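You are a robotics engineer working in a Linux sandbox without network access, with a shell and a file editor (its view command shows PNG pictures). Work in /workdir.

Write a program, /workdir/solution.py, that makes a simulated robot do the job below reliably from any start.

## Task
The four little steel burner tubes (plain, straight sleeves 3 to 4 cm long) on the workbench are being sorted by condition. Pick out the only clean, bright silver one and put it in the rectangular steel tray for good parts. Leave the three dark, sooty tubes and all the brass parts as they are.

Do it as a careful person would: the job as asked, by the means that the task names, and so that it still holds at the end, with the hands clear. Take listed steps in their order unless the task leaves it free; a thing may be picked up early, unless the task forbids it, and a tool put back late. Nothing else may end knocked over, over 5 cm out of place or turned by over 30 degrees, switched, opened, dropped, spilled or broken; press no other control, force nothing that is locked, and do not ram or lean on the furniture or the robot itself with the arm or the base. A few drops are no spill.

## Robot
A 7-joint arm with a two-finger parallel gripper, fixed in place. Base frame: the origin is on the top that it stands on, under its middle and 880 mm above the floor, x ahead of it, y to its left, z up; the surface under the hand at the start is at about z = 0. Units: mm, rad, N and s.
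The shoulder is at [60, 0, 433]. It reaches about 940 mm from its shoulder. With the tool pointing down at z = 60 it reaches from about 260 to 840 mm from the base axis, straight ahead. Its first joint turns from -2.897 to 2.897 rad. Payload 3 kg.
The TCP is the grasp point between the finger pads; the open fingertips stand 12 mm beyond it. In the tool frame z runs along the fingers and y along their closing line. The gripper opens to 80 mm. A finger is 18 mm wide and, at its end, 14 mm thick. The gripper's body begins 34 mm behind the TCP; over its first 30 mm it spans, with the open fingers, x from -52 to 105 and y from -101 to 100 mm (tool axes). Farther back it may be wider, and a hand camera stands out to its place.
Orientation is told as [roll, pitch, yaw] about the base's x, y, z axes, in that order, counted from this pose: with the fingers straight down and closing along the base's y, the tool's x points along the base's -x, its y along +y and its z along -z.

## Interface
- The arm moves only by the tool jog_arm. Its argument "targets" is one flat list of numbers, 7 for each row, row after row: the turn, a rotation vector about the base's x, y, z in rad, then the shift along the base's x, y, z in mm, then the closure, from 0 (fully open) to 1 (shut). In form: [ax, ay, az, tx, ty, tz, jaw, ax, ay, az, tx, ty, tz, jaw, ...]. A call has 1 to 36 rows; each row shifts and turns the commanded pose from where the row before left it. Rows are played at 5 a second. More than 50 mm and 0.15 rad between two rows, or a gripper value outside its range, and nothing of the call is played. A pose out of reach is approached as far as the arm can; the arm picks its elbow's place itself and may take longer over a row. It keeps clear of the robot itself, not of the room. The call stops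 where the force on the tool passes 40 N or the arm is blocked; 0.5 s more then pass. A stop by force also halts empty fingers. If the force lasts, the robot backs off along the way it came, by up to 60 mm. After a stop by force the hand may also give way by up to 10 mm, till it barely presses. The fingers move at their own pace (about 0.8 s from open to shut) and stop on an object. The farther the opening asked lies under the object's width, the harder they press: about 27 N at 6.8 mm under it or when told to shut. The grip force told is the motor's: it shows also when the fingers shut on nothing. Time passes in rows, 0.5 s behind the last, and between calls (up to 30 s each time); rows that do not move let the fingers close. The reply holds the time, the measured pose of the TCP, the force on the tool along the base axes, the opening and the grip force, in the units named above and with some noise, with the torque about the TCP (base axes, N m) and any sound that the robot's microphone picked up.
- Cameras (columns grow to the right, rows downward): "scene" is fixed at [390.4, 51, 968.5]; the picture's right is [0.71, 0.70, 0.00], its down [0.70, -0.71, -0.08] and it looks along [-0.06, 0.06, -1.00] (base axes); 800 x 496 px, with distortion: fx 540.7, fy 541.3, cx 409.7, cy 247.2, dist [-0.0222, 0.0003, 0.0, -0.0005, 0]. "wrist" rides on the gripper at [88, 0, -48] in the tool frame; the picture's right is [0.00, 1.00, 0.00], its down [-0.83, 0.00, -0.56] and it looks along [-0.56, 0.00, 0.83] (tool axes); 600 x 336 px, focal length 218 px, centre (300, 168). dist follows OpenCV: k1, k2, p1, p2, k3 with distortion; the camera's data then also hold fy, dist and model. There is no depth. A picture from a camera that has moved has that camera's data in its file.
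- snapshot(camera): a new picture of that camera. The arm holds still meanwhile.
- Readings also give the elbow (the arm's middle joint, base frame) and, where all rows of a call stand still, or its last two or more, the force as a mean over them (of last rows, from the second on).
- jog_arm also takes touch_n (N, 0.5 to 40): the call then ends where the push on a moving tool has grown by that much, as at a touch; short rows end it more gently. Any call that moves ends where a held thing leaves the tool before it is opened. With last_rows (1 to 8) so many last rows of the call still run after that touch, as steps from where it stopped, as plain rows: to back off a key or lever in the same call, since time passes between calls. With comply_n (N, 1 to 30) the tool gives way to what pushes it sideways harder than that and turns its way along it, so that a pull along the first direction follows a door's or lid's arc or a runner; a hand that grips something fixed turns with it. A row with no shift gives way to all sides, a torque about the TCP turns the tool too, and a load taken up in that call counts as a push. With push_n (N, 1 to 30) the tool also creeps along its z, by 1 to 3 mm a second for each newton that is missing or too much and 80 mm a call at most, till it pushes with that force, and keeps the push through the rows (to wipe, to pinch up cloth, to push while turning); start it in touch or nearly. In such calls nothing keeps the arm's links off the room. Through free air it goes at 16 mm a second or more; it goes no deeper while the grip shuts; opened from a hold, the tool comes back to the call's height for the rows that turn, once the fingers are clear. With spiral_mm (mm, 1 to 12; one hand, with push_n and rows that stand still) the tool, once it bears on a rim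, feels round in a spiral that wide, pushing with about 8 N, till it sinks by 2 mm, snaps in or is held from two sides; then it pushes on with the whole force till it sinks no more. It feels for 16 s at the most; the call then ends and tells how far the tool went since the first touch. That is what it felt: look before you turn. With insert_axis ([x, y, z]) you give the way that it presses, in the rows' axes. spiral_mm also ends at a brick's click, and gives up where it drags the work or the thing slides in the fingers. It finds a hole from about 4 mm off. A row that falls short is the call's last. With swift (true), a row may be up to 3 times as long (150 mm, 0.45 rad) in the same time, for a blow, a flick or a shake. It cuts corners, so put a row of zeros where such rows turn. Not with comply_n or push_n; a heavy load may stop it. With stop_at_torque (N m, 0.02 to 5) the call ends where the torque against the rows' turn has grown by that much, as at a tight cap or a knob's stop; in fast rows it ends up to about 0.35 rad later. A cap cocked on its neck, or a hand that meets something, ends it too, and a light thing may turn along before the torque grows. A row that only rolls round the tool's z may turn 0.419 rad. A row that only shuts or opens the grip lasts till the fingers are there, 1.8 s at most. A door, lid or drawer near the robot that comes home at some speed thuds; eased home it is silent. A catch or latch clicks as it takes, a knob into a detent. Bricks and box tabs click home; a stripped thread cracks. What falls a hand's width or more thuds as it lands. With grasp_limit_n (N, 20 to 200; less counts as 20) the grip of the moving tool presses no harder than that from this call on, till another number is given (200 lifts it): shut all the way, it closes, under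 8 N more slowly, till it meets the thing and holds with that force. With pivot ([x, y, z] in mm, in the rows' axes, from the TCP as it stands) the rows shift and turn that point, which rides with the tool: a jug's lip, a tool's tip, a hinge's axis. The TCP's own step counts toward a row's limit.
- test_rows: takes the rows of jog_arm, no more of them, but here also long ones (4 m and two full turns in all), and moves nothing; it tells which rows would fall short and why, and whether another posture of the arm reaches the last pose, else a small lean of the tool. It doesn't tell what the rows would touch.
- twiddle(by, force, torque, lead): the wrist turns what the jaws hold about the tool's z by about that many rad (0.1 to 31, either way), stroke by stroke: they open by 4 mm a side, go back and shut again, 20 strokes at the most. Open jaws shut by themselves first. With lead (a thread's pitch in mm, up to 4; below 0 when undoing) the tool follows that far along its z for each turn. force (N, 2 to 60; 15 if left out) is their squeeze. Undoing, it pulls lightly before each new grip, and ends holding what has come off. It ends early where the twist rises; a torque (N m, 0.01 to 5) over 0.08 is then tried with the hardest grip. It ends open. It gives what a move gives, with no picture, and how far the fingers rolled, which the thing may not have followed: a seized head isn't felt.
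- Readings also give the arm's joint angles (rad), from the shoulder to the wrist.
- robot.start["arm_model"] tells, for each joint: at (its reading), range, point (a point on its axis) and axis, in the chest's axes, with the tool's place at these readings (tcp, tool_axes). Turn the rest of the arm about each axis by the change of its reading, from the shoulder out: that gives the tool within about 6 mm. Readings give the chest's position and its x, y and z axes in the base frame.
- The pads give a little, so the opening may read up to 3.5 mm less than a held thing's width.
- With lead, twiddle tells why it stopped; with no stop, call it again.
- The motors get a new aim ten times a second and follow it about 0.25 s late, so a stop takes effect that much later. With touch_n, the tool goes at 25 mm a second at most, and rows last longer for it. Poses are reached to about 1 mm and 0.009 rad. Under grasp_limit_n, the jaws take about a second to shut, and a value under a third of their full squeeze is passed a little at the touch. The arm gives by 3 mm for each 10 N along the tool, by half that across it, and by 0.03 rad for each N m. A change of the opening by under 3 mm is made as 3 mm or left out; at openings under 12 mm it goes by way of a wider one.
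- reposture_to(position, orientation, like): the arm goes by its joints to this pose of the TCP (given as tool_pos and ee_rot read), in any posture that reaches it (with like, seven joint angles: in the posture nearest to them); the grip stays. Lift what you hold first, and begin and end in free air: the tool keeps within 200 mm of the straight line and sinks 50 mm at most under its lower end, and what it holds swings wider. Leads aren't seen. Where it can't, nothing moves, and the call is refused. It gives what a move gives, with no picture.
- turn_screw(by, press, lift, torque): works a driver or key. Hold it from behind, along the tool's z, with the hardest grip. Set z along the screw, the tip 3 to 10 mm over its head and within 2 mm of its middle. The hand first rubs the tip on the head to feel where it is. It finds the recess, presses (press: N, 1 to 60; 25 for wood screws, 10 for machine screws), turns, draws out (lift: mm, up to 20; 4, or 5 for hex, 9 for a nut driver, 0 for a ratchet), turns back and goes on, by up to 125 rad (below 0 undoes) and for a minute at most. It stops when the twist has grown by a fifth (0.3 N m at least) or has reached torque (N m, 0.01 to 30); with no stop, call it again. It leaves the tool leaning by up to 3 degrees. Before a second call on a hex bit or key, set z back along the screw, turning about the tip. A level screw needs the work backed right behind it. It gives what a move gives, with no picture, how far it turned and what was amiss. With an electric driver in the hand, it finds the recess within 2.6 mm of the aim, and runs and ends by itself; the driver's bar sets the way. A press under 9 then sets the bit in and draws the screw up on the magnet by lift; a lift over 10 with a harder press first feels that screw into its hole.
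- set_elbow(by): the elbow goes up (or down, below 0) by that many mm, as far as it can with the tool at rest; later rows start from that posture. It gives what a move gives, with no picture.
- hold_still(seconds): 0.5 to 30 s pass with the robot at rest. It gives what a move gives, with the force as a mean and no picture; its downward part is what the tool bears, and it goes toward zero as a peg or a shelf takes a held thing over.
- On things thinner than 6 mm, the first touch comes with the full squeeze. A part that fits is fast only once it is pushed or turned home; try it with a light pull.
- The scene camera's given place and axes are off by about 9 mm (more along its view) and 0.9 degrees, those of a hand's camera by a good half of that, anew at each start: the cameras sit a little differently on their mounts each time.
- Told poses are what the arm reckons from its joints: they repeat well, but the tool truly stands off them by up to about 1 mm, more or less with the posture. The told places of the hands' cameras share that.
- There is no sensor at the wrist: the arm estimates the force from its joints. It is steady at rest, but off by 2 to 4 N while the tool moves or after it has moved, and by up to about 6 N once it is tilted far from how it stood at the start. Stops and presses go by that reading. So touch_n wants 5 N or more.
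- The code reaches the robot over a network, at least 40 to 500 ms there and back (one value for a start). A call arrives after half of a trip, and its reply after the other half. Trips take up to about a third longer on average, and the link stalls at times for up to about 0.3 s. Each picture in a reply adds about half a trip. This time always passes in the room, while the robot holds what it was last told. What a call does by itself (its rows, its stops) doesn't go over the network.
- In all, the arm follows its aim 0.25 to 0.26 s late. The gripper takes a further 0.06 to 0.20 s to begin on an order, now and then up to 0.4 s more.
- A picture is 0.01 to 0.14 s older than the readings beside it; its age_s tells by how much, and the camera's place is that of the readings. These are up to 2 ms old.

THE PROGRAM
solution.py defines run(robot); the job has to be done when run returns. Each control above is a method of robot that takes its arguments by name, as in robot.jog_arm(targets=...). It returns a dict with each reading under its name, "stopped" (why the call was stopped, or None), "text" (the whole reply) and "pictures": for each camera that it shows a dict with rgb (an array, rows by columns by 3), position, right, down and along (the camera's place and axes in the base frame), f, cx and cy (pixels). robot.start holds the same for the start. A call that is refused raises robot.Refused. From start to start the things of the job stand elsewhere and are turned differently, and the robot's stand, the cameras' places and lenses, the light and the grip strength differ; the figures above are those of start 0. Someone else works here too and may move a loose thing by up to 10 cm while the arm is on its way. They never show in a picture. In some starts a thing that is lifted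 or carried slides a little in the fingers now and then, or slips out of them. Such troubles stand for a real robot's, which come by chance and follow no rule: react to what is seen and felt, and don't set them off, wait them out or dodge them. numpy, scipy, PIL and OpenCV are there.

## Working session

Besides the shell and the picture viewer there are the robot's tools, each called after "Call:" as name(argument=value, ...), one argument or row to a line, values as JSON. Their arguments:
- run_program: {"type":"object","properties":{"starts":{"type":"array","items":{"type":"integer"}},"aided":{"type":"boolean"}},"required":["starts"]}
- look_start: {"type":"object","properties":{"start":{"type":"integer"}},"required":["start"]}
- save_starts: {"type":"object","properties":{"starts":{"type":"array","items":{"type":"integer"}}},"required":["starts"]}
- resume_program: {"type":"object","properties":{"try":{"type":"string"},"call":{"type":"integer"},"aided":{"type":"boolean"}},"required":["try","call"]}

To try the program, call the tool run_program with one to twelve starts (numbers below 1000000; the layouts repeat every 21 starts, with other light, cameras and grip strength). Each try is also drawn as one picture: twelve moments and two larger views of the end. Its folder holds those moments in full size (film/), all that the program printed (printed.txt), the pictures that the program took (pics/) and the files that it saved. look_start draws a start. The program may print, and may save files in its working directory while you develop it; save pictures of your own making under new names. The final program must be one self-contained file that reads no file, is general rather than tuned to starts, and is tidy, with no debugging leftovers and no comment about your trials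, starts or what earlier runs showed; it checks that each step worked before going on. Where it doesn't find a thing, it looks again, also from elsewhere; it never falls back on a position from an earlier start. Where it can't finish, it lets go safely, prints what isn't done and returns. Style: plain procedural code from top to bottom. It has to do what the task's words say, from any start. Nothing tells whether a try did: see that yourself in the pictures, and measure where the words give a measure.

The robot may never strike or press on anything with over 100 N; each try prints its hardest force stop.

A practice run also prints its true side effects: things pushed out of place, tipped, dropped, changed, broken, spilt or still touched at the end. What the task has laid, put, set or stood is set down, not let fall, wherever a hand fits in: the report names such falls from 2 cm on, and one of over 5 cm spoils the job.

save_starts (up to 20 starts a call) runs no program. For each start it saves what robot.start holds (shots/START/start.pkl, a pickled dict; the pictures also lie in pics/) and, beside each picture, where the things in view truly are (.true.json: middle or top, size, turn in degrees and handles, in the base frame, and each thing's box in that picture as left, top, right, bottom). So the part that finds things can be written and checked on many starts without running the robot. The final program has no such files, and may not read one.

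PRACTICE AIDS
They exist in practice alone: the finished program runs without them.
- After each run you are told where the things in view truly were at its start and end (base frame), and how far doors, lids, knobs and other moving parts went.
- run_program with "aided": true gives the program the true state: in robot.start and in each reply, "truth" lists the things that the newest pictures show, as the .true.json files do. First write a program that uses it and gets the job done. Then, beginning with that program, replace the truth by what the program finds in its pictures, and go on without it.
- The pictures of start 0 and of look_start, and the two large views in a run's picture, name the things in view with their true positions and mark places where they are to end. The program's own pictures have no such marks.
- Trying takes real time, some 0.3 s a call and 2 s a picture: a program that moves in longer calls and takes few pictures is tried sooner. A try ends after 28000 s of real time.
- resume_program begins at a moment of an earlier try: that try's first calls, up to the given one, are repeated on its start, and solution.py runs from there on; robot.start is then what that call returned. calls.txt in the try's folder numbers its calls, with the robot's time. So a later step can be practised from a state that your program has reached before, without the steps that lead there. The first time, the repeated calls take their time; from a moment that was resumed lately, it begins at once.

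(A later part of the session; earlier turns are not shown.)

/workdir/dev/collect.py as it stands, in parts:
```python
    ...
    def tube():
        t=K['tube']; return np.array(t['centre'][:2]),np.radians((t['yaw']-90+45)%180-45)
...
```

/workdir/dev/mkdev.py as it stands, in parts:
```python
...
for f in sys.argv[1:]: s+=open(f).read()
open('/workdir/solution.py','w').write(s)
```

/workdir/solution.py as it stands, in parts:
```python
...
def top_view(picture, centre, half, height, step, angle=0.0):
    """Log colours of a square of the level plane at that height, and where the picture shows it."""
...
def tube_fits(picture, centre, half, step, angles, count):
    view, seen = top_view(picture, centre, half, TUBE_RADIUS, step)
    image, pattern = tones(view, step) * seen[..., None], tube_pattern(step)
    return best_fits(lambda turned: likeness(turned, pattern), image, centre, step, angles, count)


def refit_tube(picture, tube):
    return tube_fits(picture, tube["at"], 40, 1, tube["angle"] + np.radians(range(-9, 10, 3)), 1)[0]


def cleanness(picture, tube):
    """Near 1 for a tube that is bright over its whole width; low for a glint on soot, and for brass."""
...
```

Call:
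run_program(
  starts=[100,101,102,103,104,105,106,107,108,109,110],
)

```text
start 100: the program ran to its end; ended at 63 s after 30 calls; force stops 0; side effects: none; picture: runs/013_start100/film.png
truly, at the start (base frame, mm): burner tube middle [326.0, 206.0, 6.0], turned 164.0 degrees; steel parts tray middle [443.0, -42.0, 11.0], turned 75.0 degrees; domed cap middle [282.0, 293.0, 25.0], turned 0.0 degrees; domed cap middle [246.0, 294.0, 25.0], turned 0.0 degrees; domed cap middle [318.0, 284.0, 24.0], turned 0.0 degrees; air chamber middle [193.0, 334.0, 21.0], turned -33.0 degrees; perforated disc middle [313.0, 357.0, 1.0], turned 0.0 degrees; domed cap middle [215.0, 294.0, 26.0], turned 0.0 degrees; short domed cap middle [329.0, 254.0, 20.0], turned 0.0 degrees; air chamber middle [150.0, 335.0, 21.0], turned 55.0 degrees; second left small parts cabinet drawer middle [545.0, 543.0, 175.0], slid to 0.0 (shut 0.0, open 125.0); knurled ring nut middle [270.0, 242.0, 4.0], turned 0.0 degrees; air chamber middle [113.0, 333.0, 21.0], turned 92.0 degrees; burner nozzle middle [163.0, 273.0, 17.0], turned 0.0 degrees; knurled ring nut middle [254.0, 241.0, 4.0], turned 0.0 degrees; knurled ring nut middle [238.0, 243.0, 4.0], turned 0.0 degrees
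truly, at the end (base frame, mm): burner tube middle [438.0, -49.0, 10.0], turned -180.0 degrees; steel parts tray middle [443.0, -42.0, 11.0], turned 75.0 degrees; burner tube middle [420.0, 161.0, 6.0], turned 0.0 degrees; burner tube middle [313.0, 130.0, 6.0], turned 20.0 degrees; clamp ram middle [630.0, 190.0, 170.0], slid to 0.0 (shut 0.0, open 32.0); clamp lever middle [608.0, 210.0, 210.0], turned to 0.0 degrees (shut 0.0, open 90.0); sealing pad middle [630.0, 190.0, 103.0], slid to -0.0 (shut 0.0, open 13.0); short burner tube middle [430.0, 218.0, 7.0], turned 40.0 degrees; knurled ring nut middle [271.0, 208.0, 4.0], turned 0.0 degrees; short domed cap middle [329.0, 254.0, 20.0], turned 0.0 degrees; vent button middle [685.0, 170.0, 32.0], slid to -0.0 (shut 0.0, open 4.0); knurled ring nut middle [256.0, 209.0, 4.0], turned 0.0 degrees; hand pump middle [730.0, 180.0, 123.0], slid to -0.0 (shut 0.0, open 40.0); threaded pipe nipple middle [202.0, 170.0, 6.0], turned 10.0 degrees; knurled ring nut middle [273.0, 226.0, 4.0], turned 0.0 degrees; threaded pipe nipple middle [191.0, 162.0, 6.0], turned 11.0 degrees
truly, parts that move: second left small parts cabinet drawer slides from 0 (shut) to 125 (open) mm: 0 at the start, 0 to 0 on the way, 0 at the end; clamp lever turns from 0 (shut) to 90 (open) degrees: 0 at the start, 0 to 0 on the way, 0 at the end; clamp ram slides from 0 (shut) to 32 (open) mm: 0 at the start, 0 to 0 on the way, 0 at the end; sealing pad slides from 0 (shut) to 13 (open) mm: -0 at the start, -0 to -0 on the way, -0 at the end; vent button slides from 0 (shut) to 4 (open) mm: -0 at the start, -0 to -0 on the way, -0 at the end; hand pump slides from 0 (shut) to 40 (open) mm: -0 at the start, -0 to -0 on the way, -0 at the end
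Done: the clean tube lies in the tray.

start 101: the program ran to its end; ended at 70 s after 32 calls; force stops 0; side effects: none; picture: runs/013_start101/film.png
truly, at the start (base frame, mm): burner tube middle [226.0, 256.0, 6.0], turned 164.0 degrees; steel parts tray middle [468.0, 69.0, 11.0], turned 85.0 degrees; domed cap middle [218.0, 334.0, 24.0], turned 0.0 degrees; domed cap middle [182.0, 343.0, 25.0], turned 0.0 degrees; domed cap middle [146.0, 344.0, 25.0], turned 0.0 degrees; short domed cap middle [229.0, 304.0, 20.0], turned 0.0 degrees; domed cap middle [115.0, 344.0, 26.0], turned 0.0 degrees; air chamber middle [93.0, 384.0, 21.0], turned -33.0 degrees; perforated disc middle [213.0, 407.0, 1.0], turned 0.0 degrees; knurled ring nut middle [170.0, 292.0, 4.0], turned 0.0 degrees; knurled ring nut middle [154.0, 291.0, 4.0], turned 0.0 degrees; knurled ring nut middle [173.0, 276.0, 4.0], turned 0.0 degrees; clamp lever middle [508.0, 260.0, 210.0], turned to 0.0 degrees (shut 0.0, open 90.0); knurled ring nut middle [157.0, 275.0, 4.0], turned 0.0 degrees; knurled ring nut middle [138.0, 293.0, 4.0], turned 0.0 degrees; knurled ring nut middle [171.0, 258.0, 4.0], turned 0.0 degrees
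truly, at the end (base frame, mm): burner tube middle [467.0, 68.0, 10.0], turned -180.0 degrees; steel parts tray middle [468.0, 69.0, 11.0], turned 85.0 degrees; clamp ram middle [530.0, 240.0, 170.0], slid to 0.0 (shut 0.0, open 32.0); clamp lever middle [508.0, 260.0, 210.0], turned to 0.0 degrees (shut 0.0, open 90.0); sealing pad middle [530.0, 240.0, 103.0], slid to -0.0 (shut 0.0, open 13.0); hand pump middle [630.0, 230.0, 123.0], slid to -0.0 (shut 0.0, open 40.0); vent button middle [585.0, 220.0, 32.0], slid to -0.0 (shut 0.0, open 4.0); burner tube middle [320.0, 211.0, 6.0], turned 0.0 degrees; gauge needle middle [608.0, 298.0, 103.0], turned to -0.0 degrees (shut 0.0, open 275.0); short burner tube middle [330.0, 268.0, 7.0], turned 40.0 degrees; lid of the wax tin middle [720.0, 180.0, 20.0], turned 0.0 degrees; tin of wax middle [720.0, 180.0, 11.0], turned 0.0 degrees; burner tube middle [213.0, 180.0, 6.0], turned 20.0 degrees; short domed cap middle [229.0, 304.0, 20.0], turned 0.0 degrees; knurled ring nut middle [171.0, 258.0, 4.0], turned 0.0 degrees; domed cap middle [218.0, 334.0, 24.0], turned 0.0 degrees
truly, parts that move: clamp lever turns from 0 (shut) to 90 (open) degrees: 0 at the start, 0 to 0 on the way, 0 at the end; sealing pad slides from 0 (shut) to 13 (open) mm: -0 at the start, -0 to -0 on the way, -0 at the end; vent button slides from 0 (shut) to 4 (open) mm: -0 at the start, -0 to -0 on the way, -0 at the end; clamp ram slides from 0 (shut) to 32 (open) mm: 0 at the start, 0 to 0 on the way, 0 at the end; hand pump slides from 0 (shut) to 40 (open) mm: -0 at the start, -0 to -0 on the way, -0 at the end; gauge needle turns from 0 (shut) to 275 (open) degrees: -0 at the start, -0 to -0 on the way, -0 at the end
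Done: the clean tube lies in the tray.

start 102: the program ran to its end; ended at 61 s after 30 calls; force stops 0; side effects: none; picture: runs/013_start102/film.png
truly, at the start (base frame, mm): burner tube middle [276.0, 256.0, 6.0], turned 164.0 degrees; steel parts tray middle [396.0, 4.0, 11.0], turned -102.0 degrees; clamp lever middle [558.0, 260.0, 210.0], turned to 0.0 degrees (shut 0.0, open 90.0); clamp ram middle [580.0, 240.0, 170.0], slid to 0.0 (shut 0.0, open 32.0); sealing pad middle [580.0, 240.0, 103.0], slid to -0.0 (shut 0.0, open 13.0); hand pump middle [680.0, 230.0, 123.0], slid to -0.0 (shut 0.0, open 40.0); burner tube middle [370.0, 211.0, 6.0], turned 0.0 degrees; gauge needle middle [658.0, 298.0, 103.0], turned to -0.0 degrees (shut 0.0, open 275.0); short burner tube middle [380.0, 268.0, 7.0], turned 40.0 degrees; vent button middle [635.0, 220.0, 32.0], slid to -0.0 (shut 0.0, open 4.0); burner tube middle [263.0, 180.0, 6.0], turned 20.0 degrees; short domed cap middle [279.0, 304.0, 20.0], turned 0.0 degrees; knurled ring nut middle [221.0, 258.0, 4.0], turned 0.0 degrees; knurled ring nut middle [223.0, 276.0, 4.0], turned 0.0 degrees; knurled ring nut middle [206.0, 259.0, 4.0], turned 0.0 degrees; knurled ring nut middle [220.0, 292.0, 4.0], turned 0.0 degrees
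truly, at the end (base frame, mm): burner tube middle [394.0, -4.0, 10.0], turned -180.0 degrees; steel parts tray middle [396.0, 4.0, 11.0], turned -102.0 degrees; burner tube middle [370.0, 211.0, 6.0], turned 0.0 degrees; burner tube middle [263.0, 180.0, 6.0], turned 20.0 degrees; clamp ram middle [580.0, 240.0, 170.0], slid to 0.0 (shut 0.0, open 32.0); clamp lever middle [558.0, 260.0, 210.0], turned to 0.0 degrees (shut 0.0, open 90.0); sealing pad middle [580.0, 240.0, 103.0], slid to -0.0 (shut 0.0, open 13.0); short burner tube middle [380.0, 268.0, 7.0], turned 40.0 degrees; vent button middle [635.0, 220.0, 32.0], slid to -0.0 (shut 0.0, open 4.0); knurled ring nut middle [221.0, 258.0, 4.0], turned 0.0 degrees; short domed cap middle [279.0, 304.0, 20.0], turned 0.0 degrees; hand pump middle [680.0, 230.0, 123.0], slid to -0.0 (shut 0.0, open 40.0); threaded pipe nipple middle [152.0, 220.0, 6.0], turned 10.0 degrees; knurled ring nut middle [223.0, 276.0, 4.0], turned 0.0 degrees; threaded pipe nipple middle [141.0, 212.0, 6.0], turned 11.0 degrees; threaded pipe nipple middle [128.0, 210.0, 6.0], turned 10.0 degrees
truly, parts that move: clamp lever turns from 0 (shut) to 90 (open) degrees: 0 at the start, 0 to 0 on the way, 0 at the end; clamp ram slides from 0 (shut) to 32 (open) mm: 0 at the start, 0 to 0 on the way, 0 at the end; sealing pad slides from 0 (shut) to 13 (open) mm: -0 at the start, -0 to -0 on the way, -0 at the end; hand pump slides from 0 (shut) to 40 (open) mm: -0 at the start, -0 to -0 on the way, -0 at the end; gauge needle turns from 0 (shut) to 275 (open) degrees: -0 at the start, -0 to -0 on the way, -0 at the end; vent button slides from 0 (shut) to 4 (open) mm: -0 at the start, -0 to -0 on the way, -0 at the end
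Done: the clean tube lies in the tray.

start 103: the program ran to its end; ended at 64 s after 30 calls; force stops 0; side effects: none; picture: runs/013_start103/film.png
truly, at the start (base frame, mm): burner tube middle [326.0, 206.0, 6.0], turned 164.0 degrees; steel parts tray middle [586.0, -50.0, 11.0], turned 105.0 degrees; clamp lever middle [608.0, 210.0, 210.0], turned to 0.0 degrees (shut 0.0, open 90.0); clamp ram middle [630.0, 190.0, 170.0], slid to 0.0 (shut 0.0, open 32.0); sealing pad middle [630.0, 190.0, 103.0], slid to -0.0 (shut 0.0, open 13.0); hand pump middle [730.0, 180.0, 123.0], slid to -0.0 (shut 0.0, open 40.0); burner tube middle [420.0, 161.0, 6.0], turned 0.0 degrees; vent button middle [685.0, 170.0, 32.0], slid to -0.0 (shut 0.0, open 4.0); burner tube middle [313.0, 130.0, 6.0], turned 20.0 degrees; short burner tube middle [430.0, 218.0, 7.0], turned 40.0 degrees; short domed cap middle [329.0, 254.0, 20.0], turned 0.0 degrees
truly, at the end (base frame, mm): burner tube middle [582.0, -52.0, 10.0], turned -180.0 degrees; steel parts tray middle [586.0, -50.0, 11.0], turned 106.0 degrees; clamp ram middle [630.0, 190.0, 170.0], slid to 0.0 (shut 0.0, open 32.0); clamp lever middle [608.0, 210.0, 210.0], turned to 0.0 degrees (shut 0.0, open 90.0); sealing pad middle [630.0, 190.0, 103.0], slid to -0.0 (shut 0.0, open 13.0); hand pump middle [730.0, 180.0, 123.0], slid to -0.0 (shut 0.0, open 40.0); vent button middle [685.0, 170.0, 32.0], slid to -0.0 (shut 0.0, open 4.0); burner tube middle [420.0, 161.0, 6.0], turned 0.0 degrees; gauge needle middle [708.0, 248.0, 103.0], turned to -0.0 degrees (shut 0.0, open 275.0); lid of the wax tin middle [820.0, 130.0, 20.0], turned 0.0 degrees; tin of wax middle [820.0, 130.0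, 11.0], turned 0.0 degrees; short burner tube middle [430.0, 218.0, 7.0], turned 40.0 degrees; burner tube middle [313.0, 130.0, 6.0], turned 20.0 degrees; short domed cap middle [329.0, 254.0, 20.0], turned 0.0 degrees
truly, parts that move: clamp lever turns from 0 (shut) to 90 (open) degrees: 0 at the start, 0 to 0 on the way, 0 at the end; clamp ram slides from 0 (shut) to 32 (open) mm: 0 at the start, 0 to 0 on the way, 0 at the end; sealing pad slides from 0 (shut) to 13 (open) mm: -0 at the start, -0 to -0 on the way, -0 at the end; hand pump slides from 0 (shut) to 40 (open) mm: -0 at the start, -0 to -0 on the way, -0 at the end; vent button slides from 0 (shut) to 4 (open) mm: -0 at the start, -0 to -0 on the way, -0 at the end; gauge needle turns from 0 (shut) to 275 (open) degrees: -0 at the start, -0 to -0 on the way, -0 at the end
Done: the clean tube lies in the tray.

start 104: the program ran to its end; ended at 66 s after 30 calls; force stops 0; side effects: none; picture: runs/013_start104/film.png
truly, at the start (base frame, mm): burner tube middle [276.0, 206.0, 6.0], turned 164.0 degrees; steel parts tray middle [592.0, -77.0, 11.0], turned 3.0 degrees; top left small parts cabinet drawer middle [494.0, 543.0, 248.0], slid to 0.0 (shut 0.0, open 125.0); second left small parts cabinet drawer middle [494.0, 543.0, 175.0], slid to 0.0 (shut 0.0, open 125.0); clamp lever middle [558.0, 210.0, 210.0], turned to 0.0 degrees (shut 0.0, open 90.0); domed cap middle [268.0, 284.0, 24.0], turned 0.0 degrees; 19 mm spanner middle [263.0, 606.0, 399.0], turned -102.0 degrees; domed cap middle [232.0, 293.0, 25.0], turned 0.0 degrees; short domed cap middle [279.0, 254.0, 20.0], turned 0.0 degrees; third left small parts cabinet drawer middle [494.0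, 543.0, 102.0], slid to 0.0 (shut 0.0, open 125.0); perforated disc middle [263.0, 357.0, 1.0], turned 0.0 degrees; domed cap middle [196.0, 294.0, 25.0], turned 0.0 degrees; top second small parts cabinet drawer middle [592.0, 543.0, 248.0], slid to 0.0 (shut 0.0, open 125.0); short burner tube middle [380.0, 218.0, 7.0], turned 40.0 degrees; clamp ram middle [580.0, 190.0, 170.0], slid to 0.0 (shut 0.0, open 32.0); second second small parts cabinet drawer middle [592.0, 543.0, 175.0], slid to 0.0 (shut 0.0, open 125.0)
truly, at the end (base frame, mm): burner tube middle [592.0, -82.0, 10.0], turned 48.0 degrees; steel parts tray middle [592.0, -77.0, 11.0], turned 3.0 degrees; clamp ram middle [580.0, 190.0, 170.0], slid to 0.0 (shut 0.0, open 32.0); hand pump middle [680.0, 180.0, 123.0], slid to -0.0 (shut 0.0, open 40.0); sealing pad middle [580.0, 190.0, 103.0], slid to -0.0 (shut 0.0, open 13.0); clamp lever middle [558.0, 210.0, 210.0], turned to 0.0 degrees (shut 0.0, open 90.0); vent button middle [635.0, 170.0, 32.0], slid to -0.0 (shut 0.0, open 4.0); lid of the wax tin middle [770.0, 130.0, 20.0], turned 0.0 degrees; tin of wax middle [770.0, 130.0, 11.0], turned 0.0 degrees; gauge needle middle [658.0, 248.0, 103.0], turned to -0.0 degrees (shut 0.0, open 275.0); burner tube middle [370.0, 161.0, 6.0], turned 0.0 degrees; short burner tube middle [380.0, 218.0, 7.0], turned 40.0 degrees; burner tube middle [263.0, 130.0, 6.0], turned 20.0 degrees
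truly, parts that move: top left small parts cabinet drawer slides from 0 (shut) to 125 (open) mm: 0 at the start, 0 to 0 on the way, 0 at the end; second left small parts cabinet drawer slides from 0 (shut) to 125 (open) mm: 0 at the start, 0 to 0 on the way, 0 at the end; clamp lever turns from 0 (shut) to 90 (open) degrees: 0 at the start, 0 to 0 on the way, 0 at the end; third left small parts cabinet drawer slides from 0 (shut) to 125 (open) mm: 0 at the start, 0 to 0 on the way, 0 at the end; top second small parts cabinet drawer slides from 0 (shut) to 125 (open) mm: 0 at the start, 0 to 0 on the way, 0 at the end; clamp ram slides from 0 (shut) to 32 (open) mm: 0 at the start, 0 to 0 on the way, 0 at the end; second second small parts cabinet drawer slides from 0 (shut) to 125 (open) mm: 0 at the start, 0 to 0 on the way, 0 at the end; vent button slides from 0 (shut) to 4 (open) mm: -0 at the start, -0 to -0 on the way, -0 at the end
Done: the clean tube lies in the tray.

start 105: the program ran to its end; ended at 58 s after 30 calls; force stops 0; side effects: none; picture: runs/013_start105/film.png
truly, at the start (base frame, mm): burner tube middle [276.0, 206.0, 6.0], turned 164.0 degrees; steel parts tray middle [566.0, -10.0, 11.0], turned 136.0 degrees; clamp lever middle [558.0, 210.0, 210.0], turned to 0.0 degrees (shut 0.0, open 90.0); clamp ram middle [580.0, 190.0, 170.0], slid to 0.0 (shut 0.0, open 32.0); sealing pad middle [580.0, 190.0, 103.0], slid to -0.0 (shut 0.0, open 13.0); hand pump middle [680.0, 180.0, 123.0], slid to -0.0 (shut 0.0, open 40.0); gauge needle middle [658.0, 248.0, 103.0], turned to -0.0 degrees (shut 0.0, open 275.0); burner tube middle [370.0, 161.0, 6.0], turned 0.0 degrees; short burner tube middle [380.0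, 218.0, 7.0], turned 40.0 degrees; vent button middle [635.0, 170.0, 32.0], slid to -0.0 (shut 0.0, open 4.0); short domed cap middle [279.0, 254.0, 20.0], turned 0.0 degrees; burner tube middle [263.0, 130.0, 6.0], turned 20.0 degrees; domed cap middle [268.0, 284.0, 24.0], turned 0.0 degrees; domed cap middle [232.0, 293.0, 25.0], turned 0.0 degrees; knurled ring nut middle [221.0, 208.0, 4.0], turned 0.0 degrees; knurled ring nut middle [223.0, 226.0, 4.0], turned 0.0 degrees
truly, at the end (base frame, mm): burner tube middle [565.0, -15.0, 10.0], turned -159.0 degrees; steel parts tray middle [566.0, -10.0, 11.0], turned 136.0 degrees; clamp ram middle [580.0, 190.0, 170.0], slid to 0.0 (shut 0.0, open 32.0); clamp lever middle [558.0, 210.0, 210.0], turned to 0.0 degrees (shut 0.0, open 90.0); sealing pad middle [580.0, 190.0, 103.0], slid to -0.0 (shut 0.0, open 13.0); hand pump middle [680.0, 180.0, 123.0], slid to -0.0 (shut 0.0, open 40.0); vent button middle [635.0, 170.0, 32.0], slid to -0.0 (shut 0.0, open 4.0); gauge needle middle [658.0, 248.0, 103.0], turned to -0.0 degrees (shut 0.0, open 275.0); lid of the wax tin middle [770.0, 130.0, 20.0], turned 0.0 degrees; tin of wax middle [770.0, 130.0, 11.0], turned 0.0 degrees; burner tube middle [370.0, 161.0, 6.0], turned 0.0 degrees; short burner tube middle [380.0, 218.0, 7.0], turned 40.0 degrees; burner tube middle [263.0, 130.0, 6.0], turned 20.0 degrees; brass wire wheel middle [860.0, 280.0, 135.0], turned to 0.0 degrees (shut 0.0, open 360.0); short domed cap middle [279.0, 254.0, 20.0], turned 0.0 degrees
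truly, parts that move: clamp lever turns from 0 (shut) to 90 (open) degrees: 0 at the start, 0 to 0 on the way, 0 at the end; clamp ram slides from 0 (shut) to 32 (open) mm: 0 at the start, 0 to 0 on the way, 0 at the end; sealing pad slides from 0 (shut) to 13 (open) mm: -0 at the start, -0 to -0 on the way, -0 at the end; hand pump slides from 0 (shut) to 40 (open) mm: -0 at the start, -0 to -0 on the way, -0 at the end; gauge needle turns from 0 (shut) to 275 (open) degrees: -0 at the start, -0 to -0 on the way, -0 at the end; vent button slides from 0 (shut) to 4 (open) mm: -0 at the start, -0 to -0 on the way, -0 at the end; brass wire wheel turns from 0 (shut) to 360 (open) degrees: 0 at the start, 0 to 0 on the way, 0 at the end
Done: the clean tube lies in the tray.

start 106: the program ran to its end; ended at 89 s after 46 calls; force stops 0; side effects: none; picture: runs/013_start106/film.png
truly, at the start (base frame, mm): burner tube middle [326.0, 206.0, 6.0], turned 164.0 degrees; steel parts tray middle [704.0, -50.0, 11.0], turned 89.0 degrees
truly, at the end (base frame, mm): burner tube middle [706.0, -61.0, 10.0], turned -178.0 degrees; steel parts tray middle [704.0, -50.0, 11.0], turned 89.0 degrees; hand pump middle [730.0, 180.0, 123.0], slid to -0.0 (shut 0.0, open 40.0); clamp ram middle [630.0, 190.0, 170.0], slid to 0.0 (shut 0.0, open 32.0); sealing pad middle [630.0, 190.0, 103.0], slid to -0.0 (shut 0.0, open 13.0); lid of the wax tin middle [820.0, 130.0, 20.0], turned 0.0 degrees; vent button middle [685.0, 170.0, 32.0], slid to -0.0 (shut 0.0, open 4.0); clamp lever middle [608.0, 210.0, 210.0], turned to 0.0 degrees (shut 0.0, open 90.0); tin of wax middle [820.0, 130.0, 11.0], turned 0.0 degrees; gauge needle middle [708.0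, 248.0, 103.0], turned to -0.0 degrees (shut 0.0, open 275.0); brass tube brush middle [1089.0, 10.0, 7.0], turned -8.0 degrees; brass wire wheel middle [910.0, 280.0, 135.0], turned to 0.0 degrees (shut 0.0, open 360.0); burner tube middle [420.0, 161.0, 6.0], turned 0.0 degrees; short burner tube middle [430.0, 218.0, 7.0], turned 40.0 degrees
truly, parts that move: clamp lever turns from 0 (shut) to 90 (open) degrees: 0 at the start, 0 to 0 on the way, 0 at the end; clamp ram slides from 0 (shut) to 32 (open) mm: 0 at the start, 0 to 0 on the way, 0 at the end; vent button slides from 0 (shut) to 4 (open) mm: -0 at the start, -0 to -0 on the way, -0 at the end; hand pump slides from 0 (shut) to 40 (open) mm: -0 at the start, -0 to -0 on the way, -0 at the end; sealing pad slides from 0 (shut) to 13 (open) mm: -0 at the start, -0 to -0 on the way, -0 at the end; gauge needle turns from 0 (shut) to 275 (open) degrees: -0 at the start, -0 to -0 on the way, -0 at the end; brass wire wheel turns from 0 (shut) to 360 (open) degrees: 0 at the start, 0 to 0 on the way, 0 at the end
Attempt 1: no clean tube was seen from close by.
Done: the clean tube lies in the tray.

start 107: the program ran to its end; ended at 62 s after 32 calls; force stops 0; side effects: none; picture: runs/013_start107/film.png
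truly, at the start (base frame, mm): burner tube middle [276.0, 206.0, 6.0], turned 164.0 degrees; steel parts tray middle [524.0, -46.0, 11.0], turned 77.0 degrees; clamp lever middle [558.0, 210.0, 210.0], turned to 0.0 degrees (shut 0.0, open 90.0); clamp ram middle [580.0, 190.0, 170.0], slid to 0.0 (shut 0.0, open 32.0); sealing pad middle [580.0, 190.0, 103.0], slid to -0.0 (shut 0.0, open 13.0); hand pump middle [680.0, 180.0, 123.0], slid to -0.0 (shut 0.0, open 40.0); gauge needle middle [658.0, 248.0, 103.0], turned to -0.0 degrees (shut 0.0, open 275.0); burner tube middle [370.0, 161.0, 6.0], turned 0.0 degrees; vent button middle [635.0, 170.0, 32.0], slid to -0.0 (shut 0.0, open 4.0); short burner tube middle [380.0, 218.0, 7.0], turned 40.0 degrees; burner tube middle [263.0, 130.0, 6.0], turned 20.0 degrees; short domed cap middle [279.0, 254.0, 20.0], turned 0.0 degrees; domed cap middle [268.0, 284.0, 24.0], turned 0.0 degrees; knurled ring nut middle [221.0, 208.0, 4.0], turned 0.0 degrees; knurled ring nut middle [223.0, 226.0, 4.0], turned 0.0 degrees; domed cap middle [232.0, 293.0, 25.0], turned 0.0 degrees
truly, at the end (base frame, mm): burner tube middle [521.0, -54.0, 10.0], turned -180.0 degrees; steel parts tray middle [524.0, -46.0, 11.0], turned 77.0 degrees; clamp ram middle [580.0, 190.0, 170.0], slid to 0.0 (shut 0.0, open 32.0); clamp lever middle [558.0, 210.0, 210.0], turned to 0.0 degrees (shut 0.0, open 90.0); sealing pad middle [580.0, 190.0, 103.0], slid to -0.0 (shut 0.0, open 13.0); hand pump middle [680.0, 180.0, 123.0], slid to -0.0 (shut 0.0, open 40.0); vent button middle [635.0, 170.0, 32.0], slid to -0.0 (shut 0.0, open 4.0); burner tube middle [370.0, 161.0, 6.0], turned 0.0 degrees; gauge needle middle [658.0, 248.0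, 103.0], turned to -0.0 degrees (shut 0.0, open 275.0); lid of the wax tin middle [770.0, 130.0, 20.0], turned 0.0 degrees; short burner tube middle [380.0, 218.0, 7.0], turned 40.0 degrees; tin of wax middle [770.0, 130.0, 11.0], turned 0.0 degrees; burner tube middle [263.0, 130.0, 6.0], turned 20.0 degrees; short domed cap middle [279.0, 254.0, 20.0], turned 0.0 degrees; knurled ring nut middle [221.0, 208.0, 4.0], turned 0.0 degrees
truly, parts that move: clamp lever turns from 0 (shut) to 90 (open) degrees: 0 at the start, 0 to 0 on the way, 0 at the end; clamp ram slides from 0 (shut) to 32 (open) mm: 0 at the start, 0 to 0 on the way, 0 at the end; sealing pad slides from 0 (shut) to 13 (open) mm: -0 at the start, -0 to -0 on the way, -0 at the end; hand pump slides from 0 (shut) to 40 (open) mm: -0 at the start, -0 to -0 on the way, -0 at the end; gauge needle turns from 0 (shut) to 275 (open) degrees: -0 at the start, -0 to -0 on the way, -0 at the end; vent button slides from 0 (shut) to 4 (open) mm: -0 at the start, -0 to -0 on the way, -0 at the end
Done: the clean tube lies in the tray.

start 108: the program ran to its end; ended at 61 s after 30 calls; force stops 0; side effects: none; picture: runs/013_start108/film.png
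truly, at the start (base frame, mm): burner tube middle [226.0, 256.0, 6.0], turned 164.0 degrees; steel parts tray middle [468.0, 13.0, 11.0], turned 65.0 degrees; clamp ram middle [530.0, 240.0, 170.0], slid to 0.0 (shut 0.0, open 32.0); clamp lever middle [508.0, 260.0, 210.0], turned to 0.0 degrees (shut 0.0, open 90.0); sealing pad middle [530.0, 240.0, 103.0], slid to -0.0 (shut 0.0, open 13.0); hand pump middle [630.0, 230.0, 123.0], slid to -0.0 (shut 0.0, open 40.0); vent button middle [585.0, 220.0, 32.0], slid to -0.0 (shut 0.0, open 4.0); burner tube middle [320.0, 211.0, 6.0], turned 0.0 degrees; gauge needle middle [608.0, 298.0, 103.0], turned to -0.0 degrees (shut 0.0, open 275.0); lid of the wax tin middle [720.0, 180.0, 20.0], turned 0.0 degrees
truly, at the end (base frame, mm): burner tube middle [467.0, 8.0, 10.0], turned -172.0 degrees; steel parts tray middle [468.0, 13.0, 11.0], turned 65.0 degrees; clamp ram middle [530.0, 240.0, 170.0], slid to 0.0 (shut 0.0, open 32.0); clamp lever middle [508.0, 260.0, 210.0], turned to 0.0 degrees (shut 0.0, open 90.0); sealing pad middle [530.0, 240.0, 103.0], slid to -0.0 (shut 0.0, open 13.0); hand pump middle [630.0, 230.0, 123.0], slid to -0.0 (shut 0.0, open 40.0); vent button middle [585.0, 220.0, 32.0], slid to -0.0 (shut 0.0, open 4.0); burner tube middle [320.0, 211.0, 6.0], turned 0.0 degrees; gauge needle middle [608.0, 298.0, 103.0], turned to -0.0 degrees (shut 0.0, open 275.0); short burner tube middle [330.0, 268.0, 7.0], turned 40.0 degrees; lid of the wax tin middle [720.0, 180.0, 20.0], turned 0.0 degrees; tin of wax middle [720.0, 180.0, 11.0], turned 0.0 degrees; burner tube middle [213.0, 180.0, 6.0], turned 20.0 degrees; short domed cap middle [229.0, 304.0, 20.0], turned 0.0 degrees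; knurled ring nut middle [171.0, 258.0, 4.0], turned 0.0 degrees; knurled ring nut middle [173.0, 276.0, 4.0], turned 0.0 degrees
truly, parts that move: clamp ram slides from 0 (shut) to 32 (open) mm: 0 at the start, 0 to 0 on the way, 0 at the end; clamp lever turns from 0 (shut) to 90 (open) degrees: 0 at the start, 0 to 0 on the way, 0 at the end; sealing pad slides from 0 (shut) to 13 (open) mm: -0 at the start, -0 to -0 on the way, -0 at the end; hand pump slides from 0 (shut) to 40 (open) mm: -0 at the start, -0 to -0 on the way, -0 at the end; vent button slides from 0 (shut) to 4 (open) mm: -0 at the start, -0 to -0 on the way, -0 at the end; gauge needle turns from 0 (shut) to 275 (open) degrees: -0 at the start, -0 to -0 on the way, -0 at the end
Done: the clean tube lies in the tray.

start 109: the program ran to its end; ended at 72 s after 30 calls; force stops 0; side effects: none; picture: runs/013_start109/film.png
truly, at the start (base frame, mm): burner tube middle [326.0, 206.0, 6.0], turned 164.0 degrees; steel parts tray middle [582.0, 13.0, 11.0], turned 150.0 degrees; clamp lever middle [608.0, 210.0, 210.0], turned to 0.0 degrees (shut 0.0, open 90.0); clamp ram middle [630.0, 190.0, 170.0], slid to 0.0 (shut 0.0, open 32.0); sealing pad middle [630.0, 190.0, 103.0], slid to -0.0 (shut 0.0, open 13.0); burner tube middle [420.0, 161.0, 6.0], turned 0.0 degrees; short burner tube middle [430.0, 218.0, 7.0], turned 40.0 degrees; short domed cap middle [329.0, 254.0, 20.0], turned 0.0 degrees; domed cap middle [318.0, 284.0, 24.0], turned 0.0 degrees; burner tube middle [313.0, 130.0, 6.0], turned 20.0 degrees; domed cap middle [282.0, 293.0, 25.0], turned 0.0 degrees; knurled ring nut middle [271.0, 208.0, 4.0], turned 0.0 degrees; knurled ring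 nut middle [273.0, 226.0, 4.0], turned 0.0 degrees; knurled ring nut middle [270.0, 242.0, 4.0], turned 0.0 degrees; knurled ring nut middle [256.0, 209.0, 4.0], turned 0.0 degrees; knurled ring nut middle [257.0, 225.0, 4.0], turned 0.0 degrees
truly, at the end (base frame, mm): burner tube middle [580.0, 10.0, 10.0], turned 176.0 degrees; steel parts tray middle [582.0, 13.0, 11.0], turned 150.0 degrees; clamp ram middle [630.0, 190.0, 170.0], slid to 0.0 (shut 0.0, open 32.0); clamp lever middle [608.0, 210.0, 210.0], turned to 0.0 degrees (shut 0.0, open 90.0); sealing pad middle [630.0, 190.0, 103.0], slid to -0.0 (shut 0.0, open 13.0); hand pump middle [730.0, 180.0, 123.0], slid to -0.0 (shut 0.0, open 40.0); vent button middle [685.0, 170.0, 32.0], slid to -0.0 (shut 0.0, open 4.0); gauge needle middle [708.0, 248.0, 103.0], turned to -0.0 degrees (shut 0.0, open 275.0); burner tube middle [420.0, 161.0, 6.0], turned 0.0 degrees; short burner tube middle [430.0, 218.0, 7.0], turned 40.0 degrees; lid of the wax tin middle [820.0, 130.0, 20.0], turned 0.0 degrees; tin of wax middle [820.0, 130.0, 11.0], turned 0.0 degrees; burner tube middle [313.0, 130.0, 6.0], turned 20.0 degrees; short domed cap middle [329.0, 254.0, 20.0], turned 0.0 degrees; knurled ring nut middle [271.0, 208.0, 4.0], turned 0.0 degrees; domed cap middle [318.0, 284.0, 24.0], turned 0.0 degrees
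truly, parts that move: clamp lever turns from 0 (shut) to 90 (open) degrees: 0 at the start, 0 to 0 on the way, 0 at the end; clamp ram slides from 0 (shut) to 32 (open) mm: 0 at the start, 0 to 0 on the way, 0 at the end; sealing pad slides from 0 (shut) to 13 (open) mm: -0 at the start, -0 to -0 on the way, -0 at the end; hand pump slides from 0 (shut) to 40 (open) mm: -0 at the start, -0 to -0 on the way, -0 at the end; gauge needle turns from 0 (shut) to 275 (open) degrees: -0 at the start, -0 to -0 on the way, -0 at the end; vent button slides from 0 (shut) to 4 (open) mm: -0 at the start, -0 to -0 on the way, -0 at the end
Done: the clean tube lies in the tray.

start 110: the program ran to its end; ended at 66 s after 31 calls; force stops 0; side effects: none; picture: runs/013_start110/film.png
truly, at the start (base frame, mm): burner tube middle [276.0, 206.0, 6.0], turned 164.0 degrees; steel parts tray middle [553.0, -4.0, 11.0], turned -165.0 degrees; clamp lever middle [558.0, 210.0, 210.0], turned to 0.0 degrees (shut 0.0, open 90.0); clamp ram middle [580.0, 190.0, 170.0], slid to 0.0 (shut 0.0, open 32.0); sealing pad middle [580.0, 190.0, 103.0], slid to -0.0 (shut 0.0, open 13.0); hand pump middle [680.0, 180.0, 123.0], slid to -0.0 (shut 0.0, open 40.0); burner tube middle [370.0, 161.0, 6.0], turned 0.0 degrees; vent button middle [635.0, 170.0, 32.0], slid to -0.0 (shut 0.0, open 4.0); short burner tube middle [380.0, 218.0, 7.0], turned 40.0 degrees; burner tube middle [263.0, 130.0, 6.0], turned 20.0 degrees
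truly, at the end (base frame, mm): burner tube middle [548.0, -11.0, 10.0], turned 180.0 degrees; steel parts tray middle [553.0, -4.0, 11.0], turned -165.0 degrees; clamp ram middle [580.0, 190.0, 170.0], slid to 0.0 (shut 0.0, open 32.0); clamp lever middle [558.0, 210.0, 210.0], turned to 0.0 degrees (shut 0.0, open 90.0); sealing pad middle [580.0, 190.0, 103.0], slid to -0.0 (shut 0.0, open 13.0); hand pump middle [680.0, 180.0, 123.0], slid to -0.0 (shut 0.0, open 40.0); vent button middle [635.0, 170.0, 32.0], slid to -0.0 (shut 0.0, open 4.0); gauge needle middle [658.0, 248.0, 103.0], turned to -0.0 degrees (shut 0.0, open 275.0); lid of the wax tin middle [770.0, 130.0, 20.0], turned 0.0 degrees; burner tube middle [370.0, 161.0, 6.0], turned 0.0 degrees; tin of wax middle [770.0, 130.0, 11.0], turned 0.0 degrees; short burner tube middle [380.0, 218.0, 7.0], turned 40.0 degrees; burner tube middle [263.0, 130.0, 6.0], turned 20.0 degrees; short domed cap middle [279.0, 254.0, 20.0], turned 0.0 degrees; brass wire wheel middle [860.0, 280.0, 135.0], turned to 0.0 degrees (shut 0.0, open 360.0); knurled ring nut middle [221.0, 208.0, 4.0], turned 0.0 degrees
truly, parts that move: clamp lever turns from 0 (shut) to 90 (open) degrees: 0 at the start, 0 to 0 on the way, 0 at the end; clamp ram slides from 0 (shut) to 32 (open) mm: 0 at the start, 0 to 0 on the way, 0 at the end; sealing pad slides from 0 (shut) to 13 (open) mm: -0 at the start, -0 to -0 on the way, -0 at the end; hand pump slides from 0 (shut) to 40 (open) mm: -0 at the start, -0 to -0 on the way, -0 at the end; vent button slides from 0 (shut) to 4 (open) mm: -0 at the start, -0 to -0 on the way, -0 at the end; brass wire wheel turns from 0 (shut) to 360 (open) degrees: 0 at the start, 0 to 0 on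 the way, 0 at the end; gauge needle turns from 0 (shut) to 275 (open) degrees: -0 at the start, -0 to -0 on the way, -0 at the end
Done: the clean tube lies in the tray.
```

```bash
cd /workdir/runs && cat 013_start106/calls.txt | cut -c1-220; ls 013_start106/pics; echo; cat 013_start104/calls.txt | cut -c1-220; ls 013_start104/pics
```

```text
1 1.3 s jog_arm
2 2.8 s jog_arm
3 2.9 s snapshot
4 10.4 s jog_arm
5 11.8 s reposture_to
6 13.2 s jog_arm
7 13.2 s snapshot
8 17.1 s jog_arm
9 17.2 s snapshot
10 20.9 s jog_arm
11 21.0 s snapshot
12 22.9 s jog_arm
13 24.3 s jog_arm
14 28.0 s jog_arm
15 28.1 s snapshot
16 35.3 s jog_arm
17 36.1 s reposture_to
18 37.5 s jog_arm
19 37.5 s snapshot
20 41.3 s jog_arm
21 41.3 s snapshot
22 45.1 s jog_arm
23 45.1 s snapshot
24 46.9 s jog_arm
25 47.9 s jog_arm
26 47.9 s snapshot
27 49.9 s jog_arm
28 54.1 s jog_arm
29 57.9 s jog_arm
30 59.4 s jog_arm
31 60.8 s jog_arm
32 62.8 s jog_arm
33 67.8 s jog_arm
34 67.9 s snapshot
35 71.2 s jog_arm
36 71.2 s snapshot
37 74.1 s jog_arm
38 74.1 s snapshot
39 77.1 s jog_arm
40 79.9 s jog_arm
41 83.4 s jog_arm
42 85.0 s jog_arm
43 85.9 s jog_arm
44 87.9 s jog_arm
45 89.2 s jog_arm
46 89.3 s snapshot
000_scene.json
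000_scene.png
000_wrist.json
000_wrist.png
003_scene.json
003_scene.png
008_wrist.json
008_wrist.png
011_wrist.json
011_wrist.png
013_wrist.json
013_wrist.png
019_scene.json
019_scene.png
024_wrist.json
024_wrist.png
027_wrist.json
027_wrist.png
029_wrist.json
029_wrist.png
033_wrist.json
033_wrist.png
044_wrist.json
044_wrist.png
046_wrist.json
046_wrist.png
049_wrist.json
049_wrist.png
059_wrist.json
059_wrist.png

1 1.0 s jog_arm
2 5.7 s jog_arm
3 6.0 s snapshot
4 14.4 s jog_arm
5 15.8 s reposture_to
6 17.3 s jog_arm
7 17.5 s snapshot
8 21.5 s jog_arm
9 21.6 s snapshot
10 25.6 s jog_arm
11 25.8 s snapshot
12 27.8 s jog_arm
13 28.9 s jog_arm
14 29.1 s snapshot
15 31.4 s jog_arm
16 35.6 s jog_arm
17 40.0 s jog_arm
18 41.5 s jog_arm
19 42.8 s jog_arm
20 44.9 s jog_arm
21 49.3 s jog_arm
22 49.5 s snapshot
23 52.5 s jog_arm
24 55.5 s jog_arm
25 59.2 s jog_arm
26 61.1 s jog_arm
27 62.3 s jog_arm
28 64.2 s jog_arm
29 65.7 s jog_arm
30 65.9 s snapshot
000_scene.json
000_scene.png
000_wrist.json
000_wrist.png
004_scene.json
004_scene.png
009_wrist.json
009_wrist.png
012_wrist.json
012_wrist.png
014_wrist.json
014_wrist.png
018_wrist.json
018_wrist.png
029_wrist.json
029_wrist.png
039_wrist.json
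039_wrist.png
```

View /workdir/runs/013_start106/film.png

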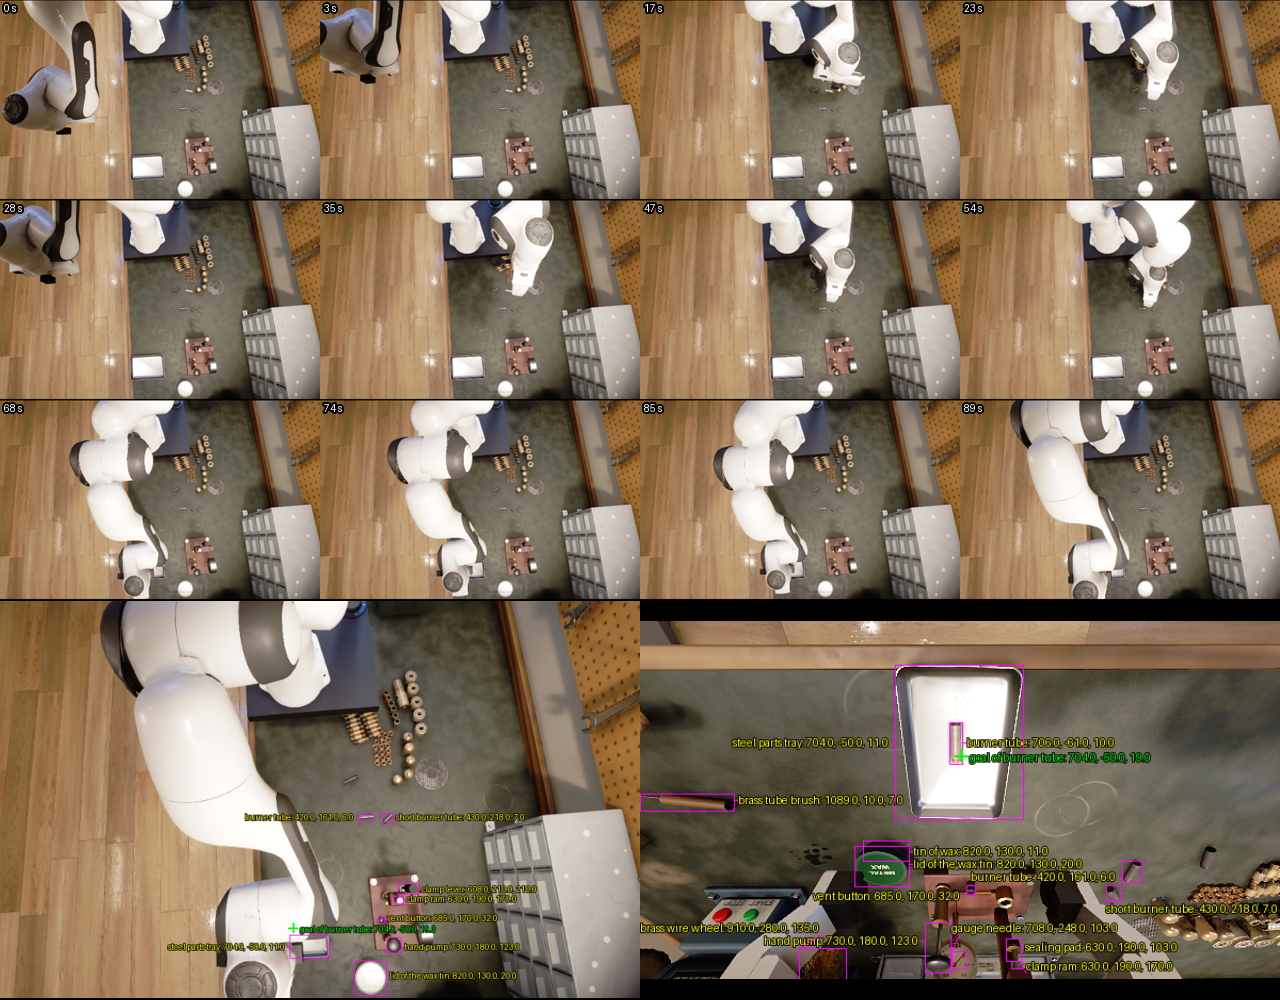

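View /workdir/runs/013_start104/film.png

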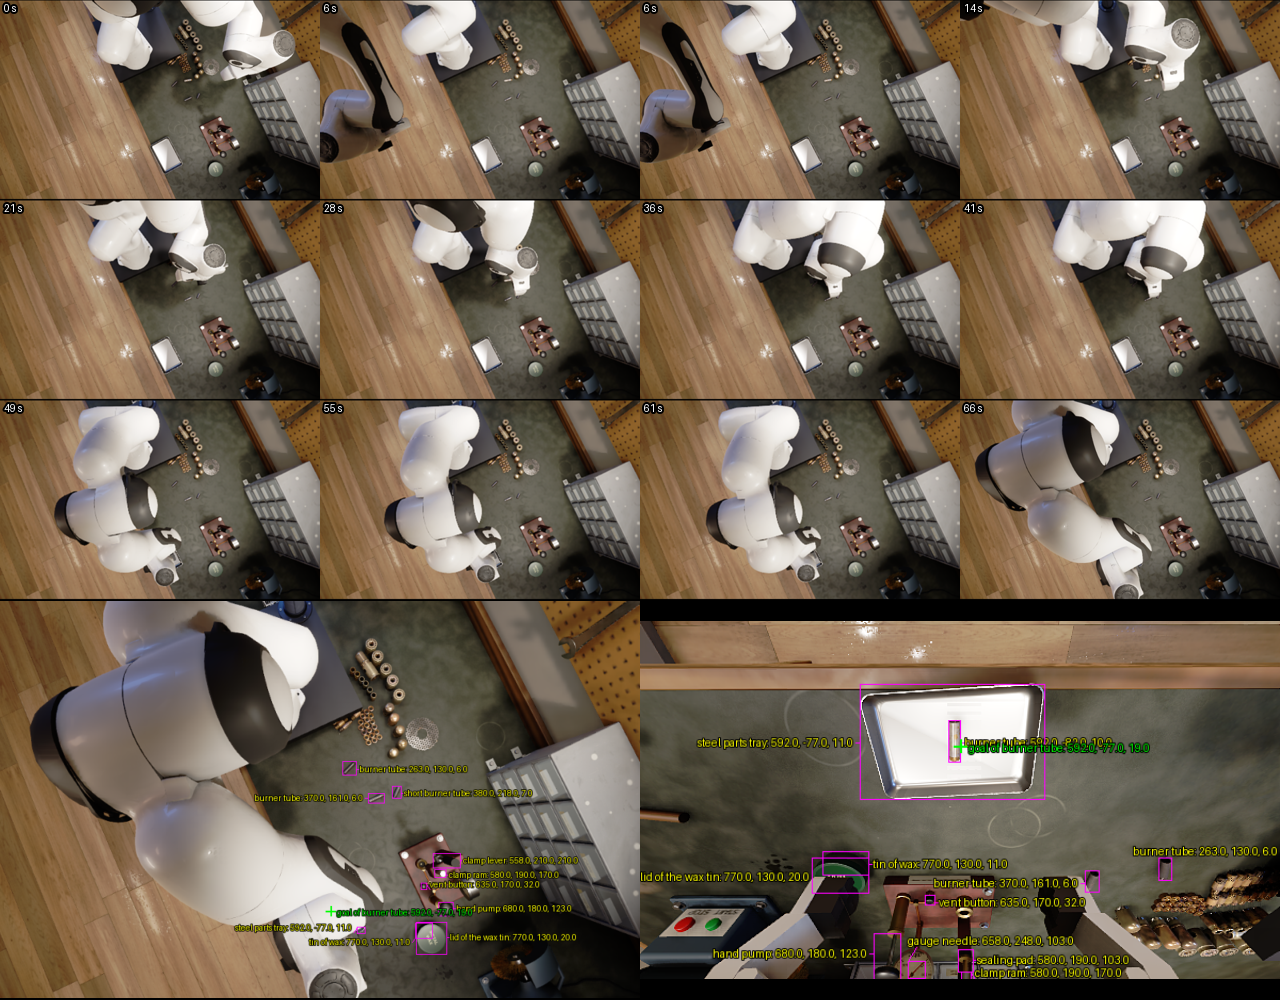

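```bash
cd /workdir && cat > dev/r106.py <<'EOF'
import sys, json, numpy as np, cv2
sys.path.insert(0,'/workdir')
import importlib.util
spec=importlib.util.spec_from_file_location('S',sys.argv[2] if len(sys.argv)>2 else '/workdir/solution.py'); S=importlib.util.module_from_spec(spec); spec.loader.exec_module(S)
from PIL import Image
import glob, os
d=sys.argv[1]
def load(p):
    j=json.load(open(p.replace('.png','.json')))
    pic={k:(np.array(v) if isinstance(v,list) else v) for k,v in j.items()}
    pic['rgb']=np.array(Image.open(p).convert('RGB'))
    pic['clear']=np.ones(pic['rgb'].shape[:2],np.float32)
    if 'wrist' in p:
        span=0.2+80/190
        fingers=pic['f']*np.array([(-span,0.2),(span,0.2),(span+0.35,0.8),(-span-0.35,0.8)])
        cv2.fillPoly(pic['clear'],[np.int32(fingers+(pic['cx'],pic['cy']))],0)
    return pic
def parts(picture,tube):
    view, seen = S.top_view(picture, tube["at"], 24, S.TUBE_RADIUS, 1, tube["angle"])
    ticks = np.arange(-24, 25)
    flanks = abs(ticks) >= 12
    sleeve = np.ix_(abs(ticks) <= 3, abs(ticks + 2) <= 13)
    collar = np.ix_(abs(ticks) <= 3, ticks >= 14)
    view = view - np.median(view[flanks], axis=0)
    grey, yellow = view.mean(axis=2), view[..., 0] - view[..., 2]
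    r=S.ramp
    return np.round([r(tube["score"], 0.25, 0.75), r(np.percentile(grey[sleeve], 30), 0.05, 0.3), r(np.median(yellow[sleeve]), 0.2, 0.05), r(yellow[collar].mean(axis=0).max(), -0.05, 0.2), r(abs(grey[flanks]).mean(), 0.5, 0.05), seen[sleeve].min()],2)
tiles=[]
for p in sorted(glob.glob(d+'/pics/*.png'))[2:11]:
    pic=load(p)
    c=np.array([326.,206.])
    rough=S.tube_fits(pic,c,170,2,np.radians(range(0,360,12)),20)
    ts=[S.refit_tube(pic,t) for t in rough]
    ts.sort(key=lambda t:-S.cleanness(pic,t))
    print(os.path.basename(p))
    for t in ts[:2]:
        print('   ',t['at'].round(),round(np.degrees(t['angle'])),round(float(S.cleanness(pic,t)),2),parts(pic,t))
    v,_=S.top_view(pic,c,100,6,0.5)
    im=np.uint8(np.clip(np.exp(v)-8,0,255)).copy()
    cv2.putText(im,os.path.basename(p),(4,14),0,0.5,(255,255,0),1)
    tiles.append(im)
Image.fromarray(np.vstack([np.hstack(tiles[i:i+3]) for i in (0,3,6)])).save('/workdir/dev/v106.png')
EOF
python3 dev/r106.py runs/013_start106
```

```text
003_scene.png
    [340. 200.] 75 1.0 [1. 1. 1. 1. 1. 1.]
    [340. 199.] 75 0.89 [0.89 1.   1.   1.   1.   1.  ]
008_wrist.png
    [330. 206.] 75 0.42 [0.7 0.6 1.  1.  1.  1. ]
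    [281. 319.] 291 0.12 [0.17 1.   1.   1.   0.7  1.  ]
011_wrist.png
    [325. 203.] 75 0.45 [0.71 0.63 1.   1.   1.   1.  ]
    [294. 293.] 189 0.09 [0.21 0.98 1.   1.   0.43 1.  ]
013_wrist.png
    [330. 206.] 75 0.35 [0.69 0.54 1.   0.93 1.   1.  ]
    [283. 320.] 300 0.12 [0.22 1.   1.   1.   0.57 1.  ]
019_scene.png
    [340. 200.] 75 1.0 [1. 1. 1. 1. 1. 1.]
    [340. 199.] 75 0.88 [0.88 1.   1.   1.   1.   1.  ]
024_wrist.png
    [330. 206.] 75 0.68 [0.79 0.86 1.   1.   1.   1.  ]
    [330. 206.] 75 0.65 [0.76 0.86 1.   1.   1.   1.  ]
027_wrist.png
    [325. 203.] 75 0.63 [0.77 0.82 1.   1.   1.   1.  ]
    [294. 293.] 189 0.07 [0.18 1.   1.   1.   0.39 1.  ]
029_wrist.png
    [330. 206.] 75 0.25 [0.64 0.49 1.   0.78 1.   1.  ]
    [283. 320.] 291 0.12 [0.19 1.   1.   1.   0.66 1.  ]
033_wrist.png
    [329. 207.] 75 0.11 [0.53 0.27 1.   1.   0.76 1.  ]
    [330. 204.] 261 0.1 [0.35 0.31 1.   1.   0.93 1.  ]
```

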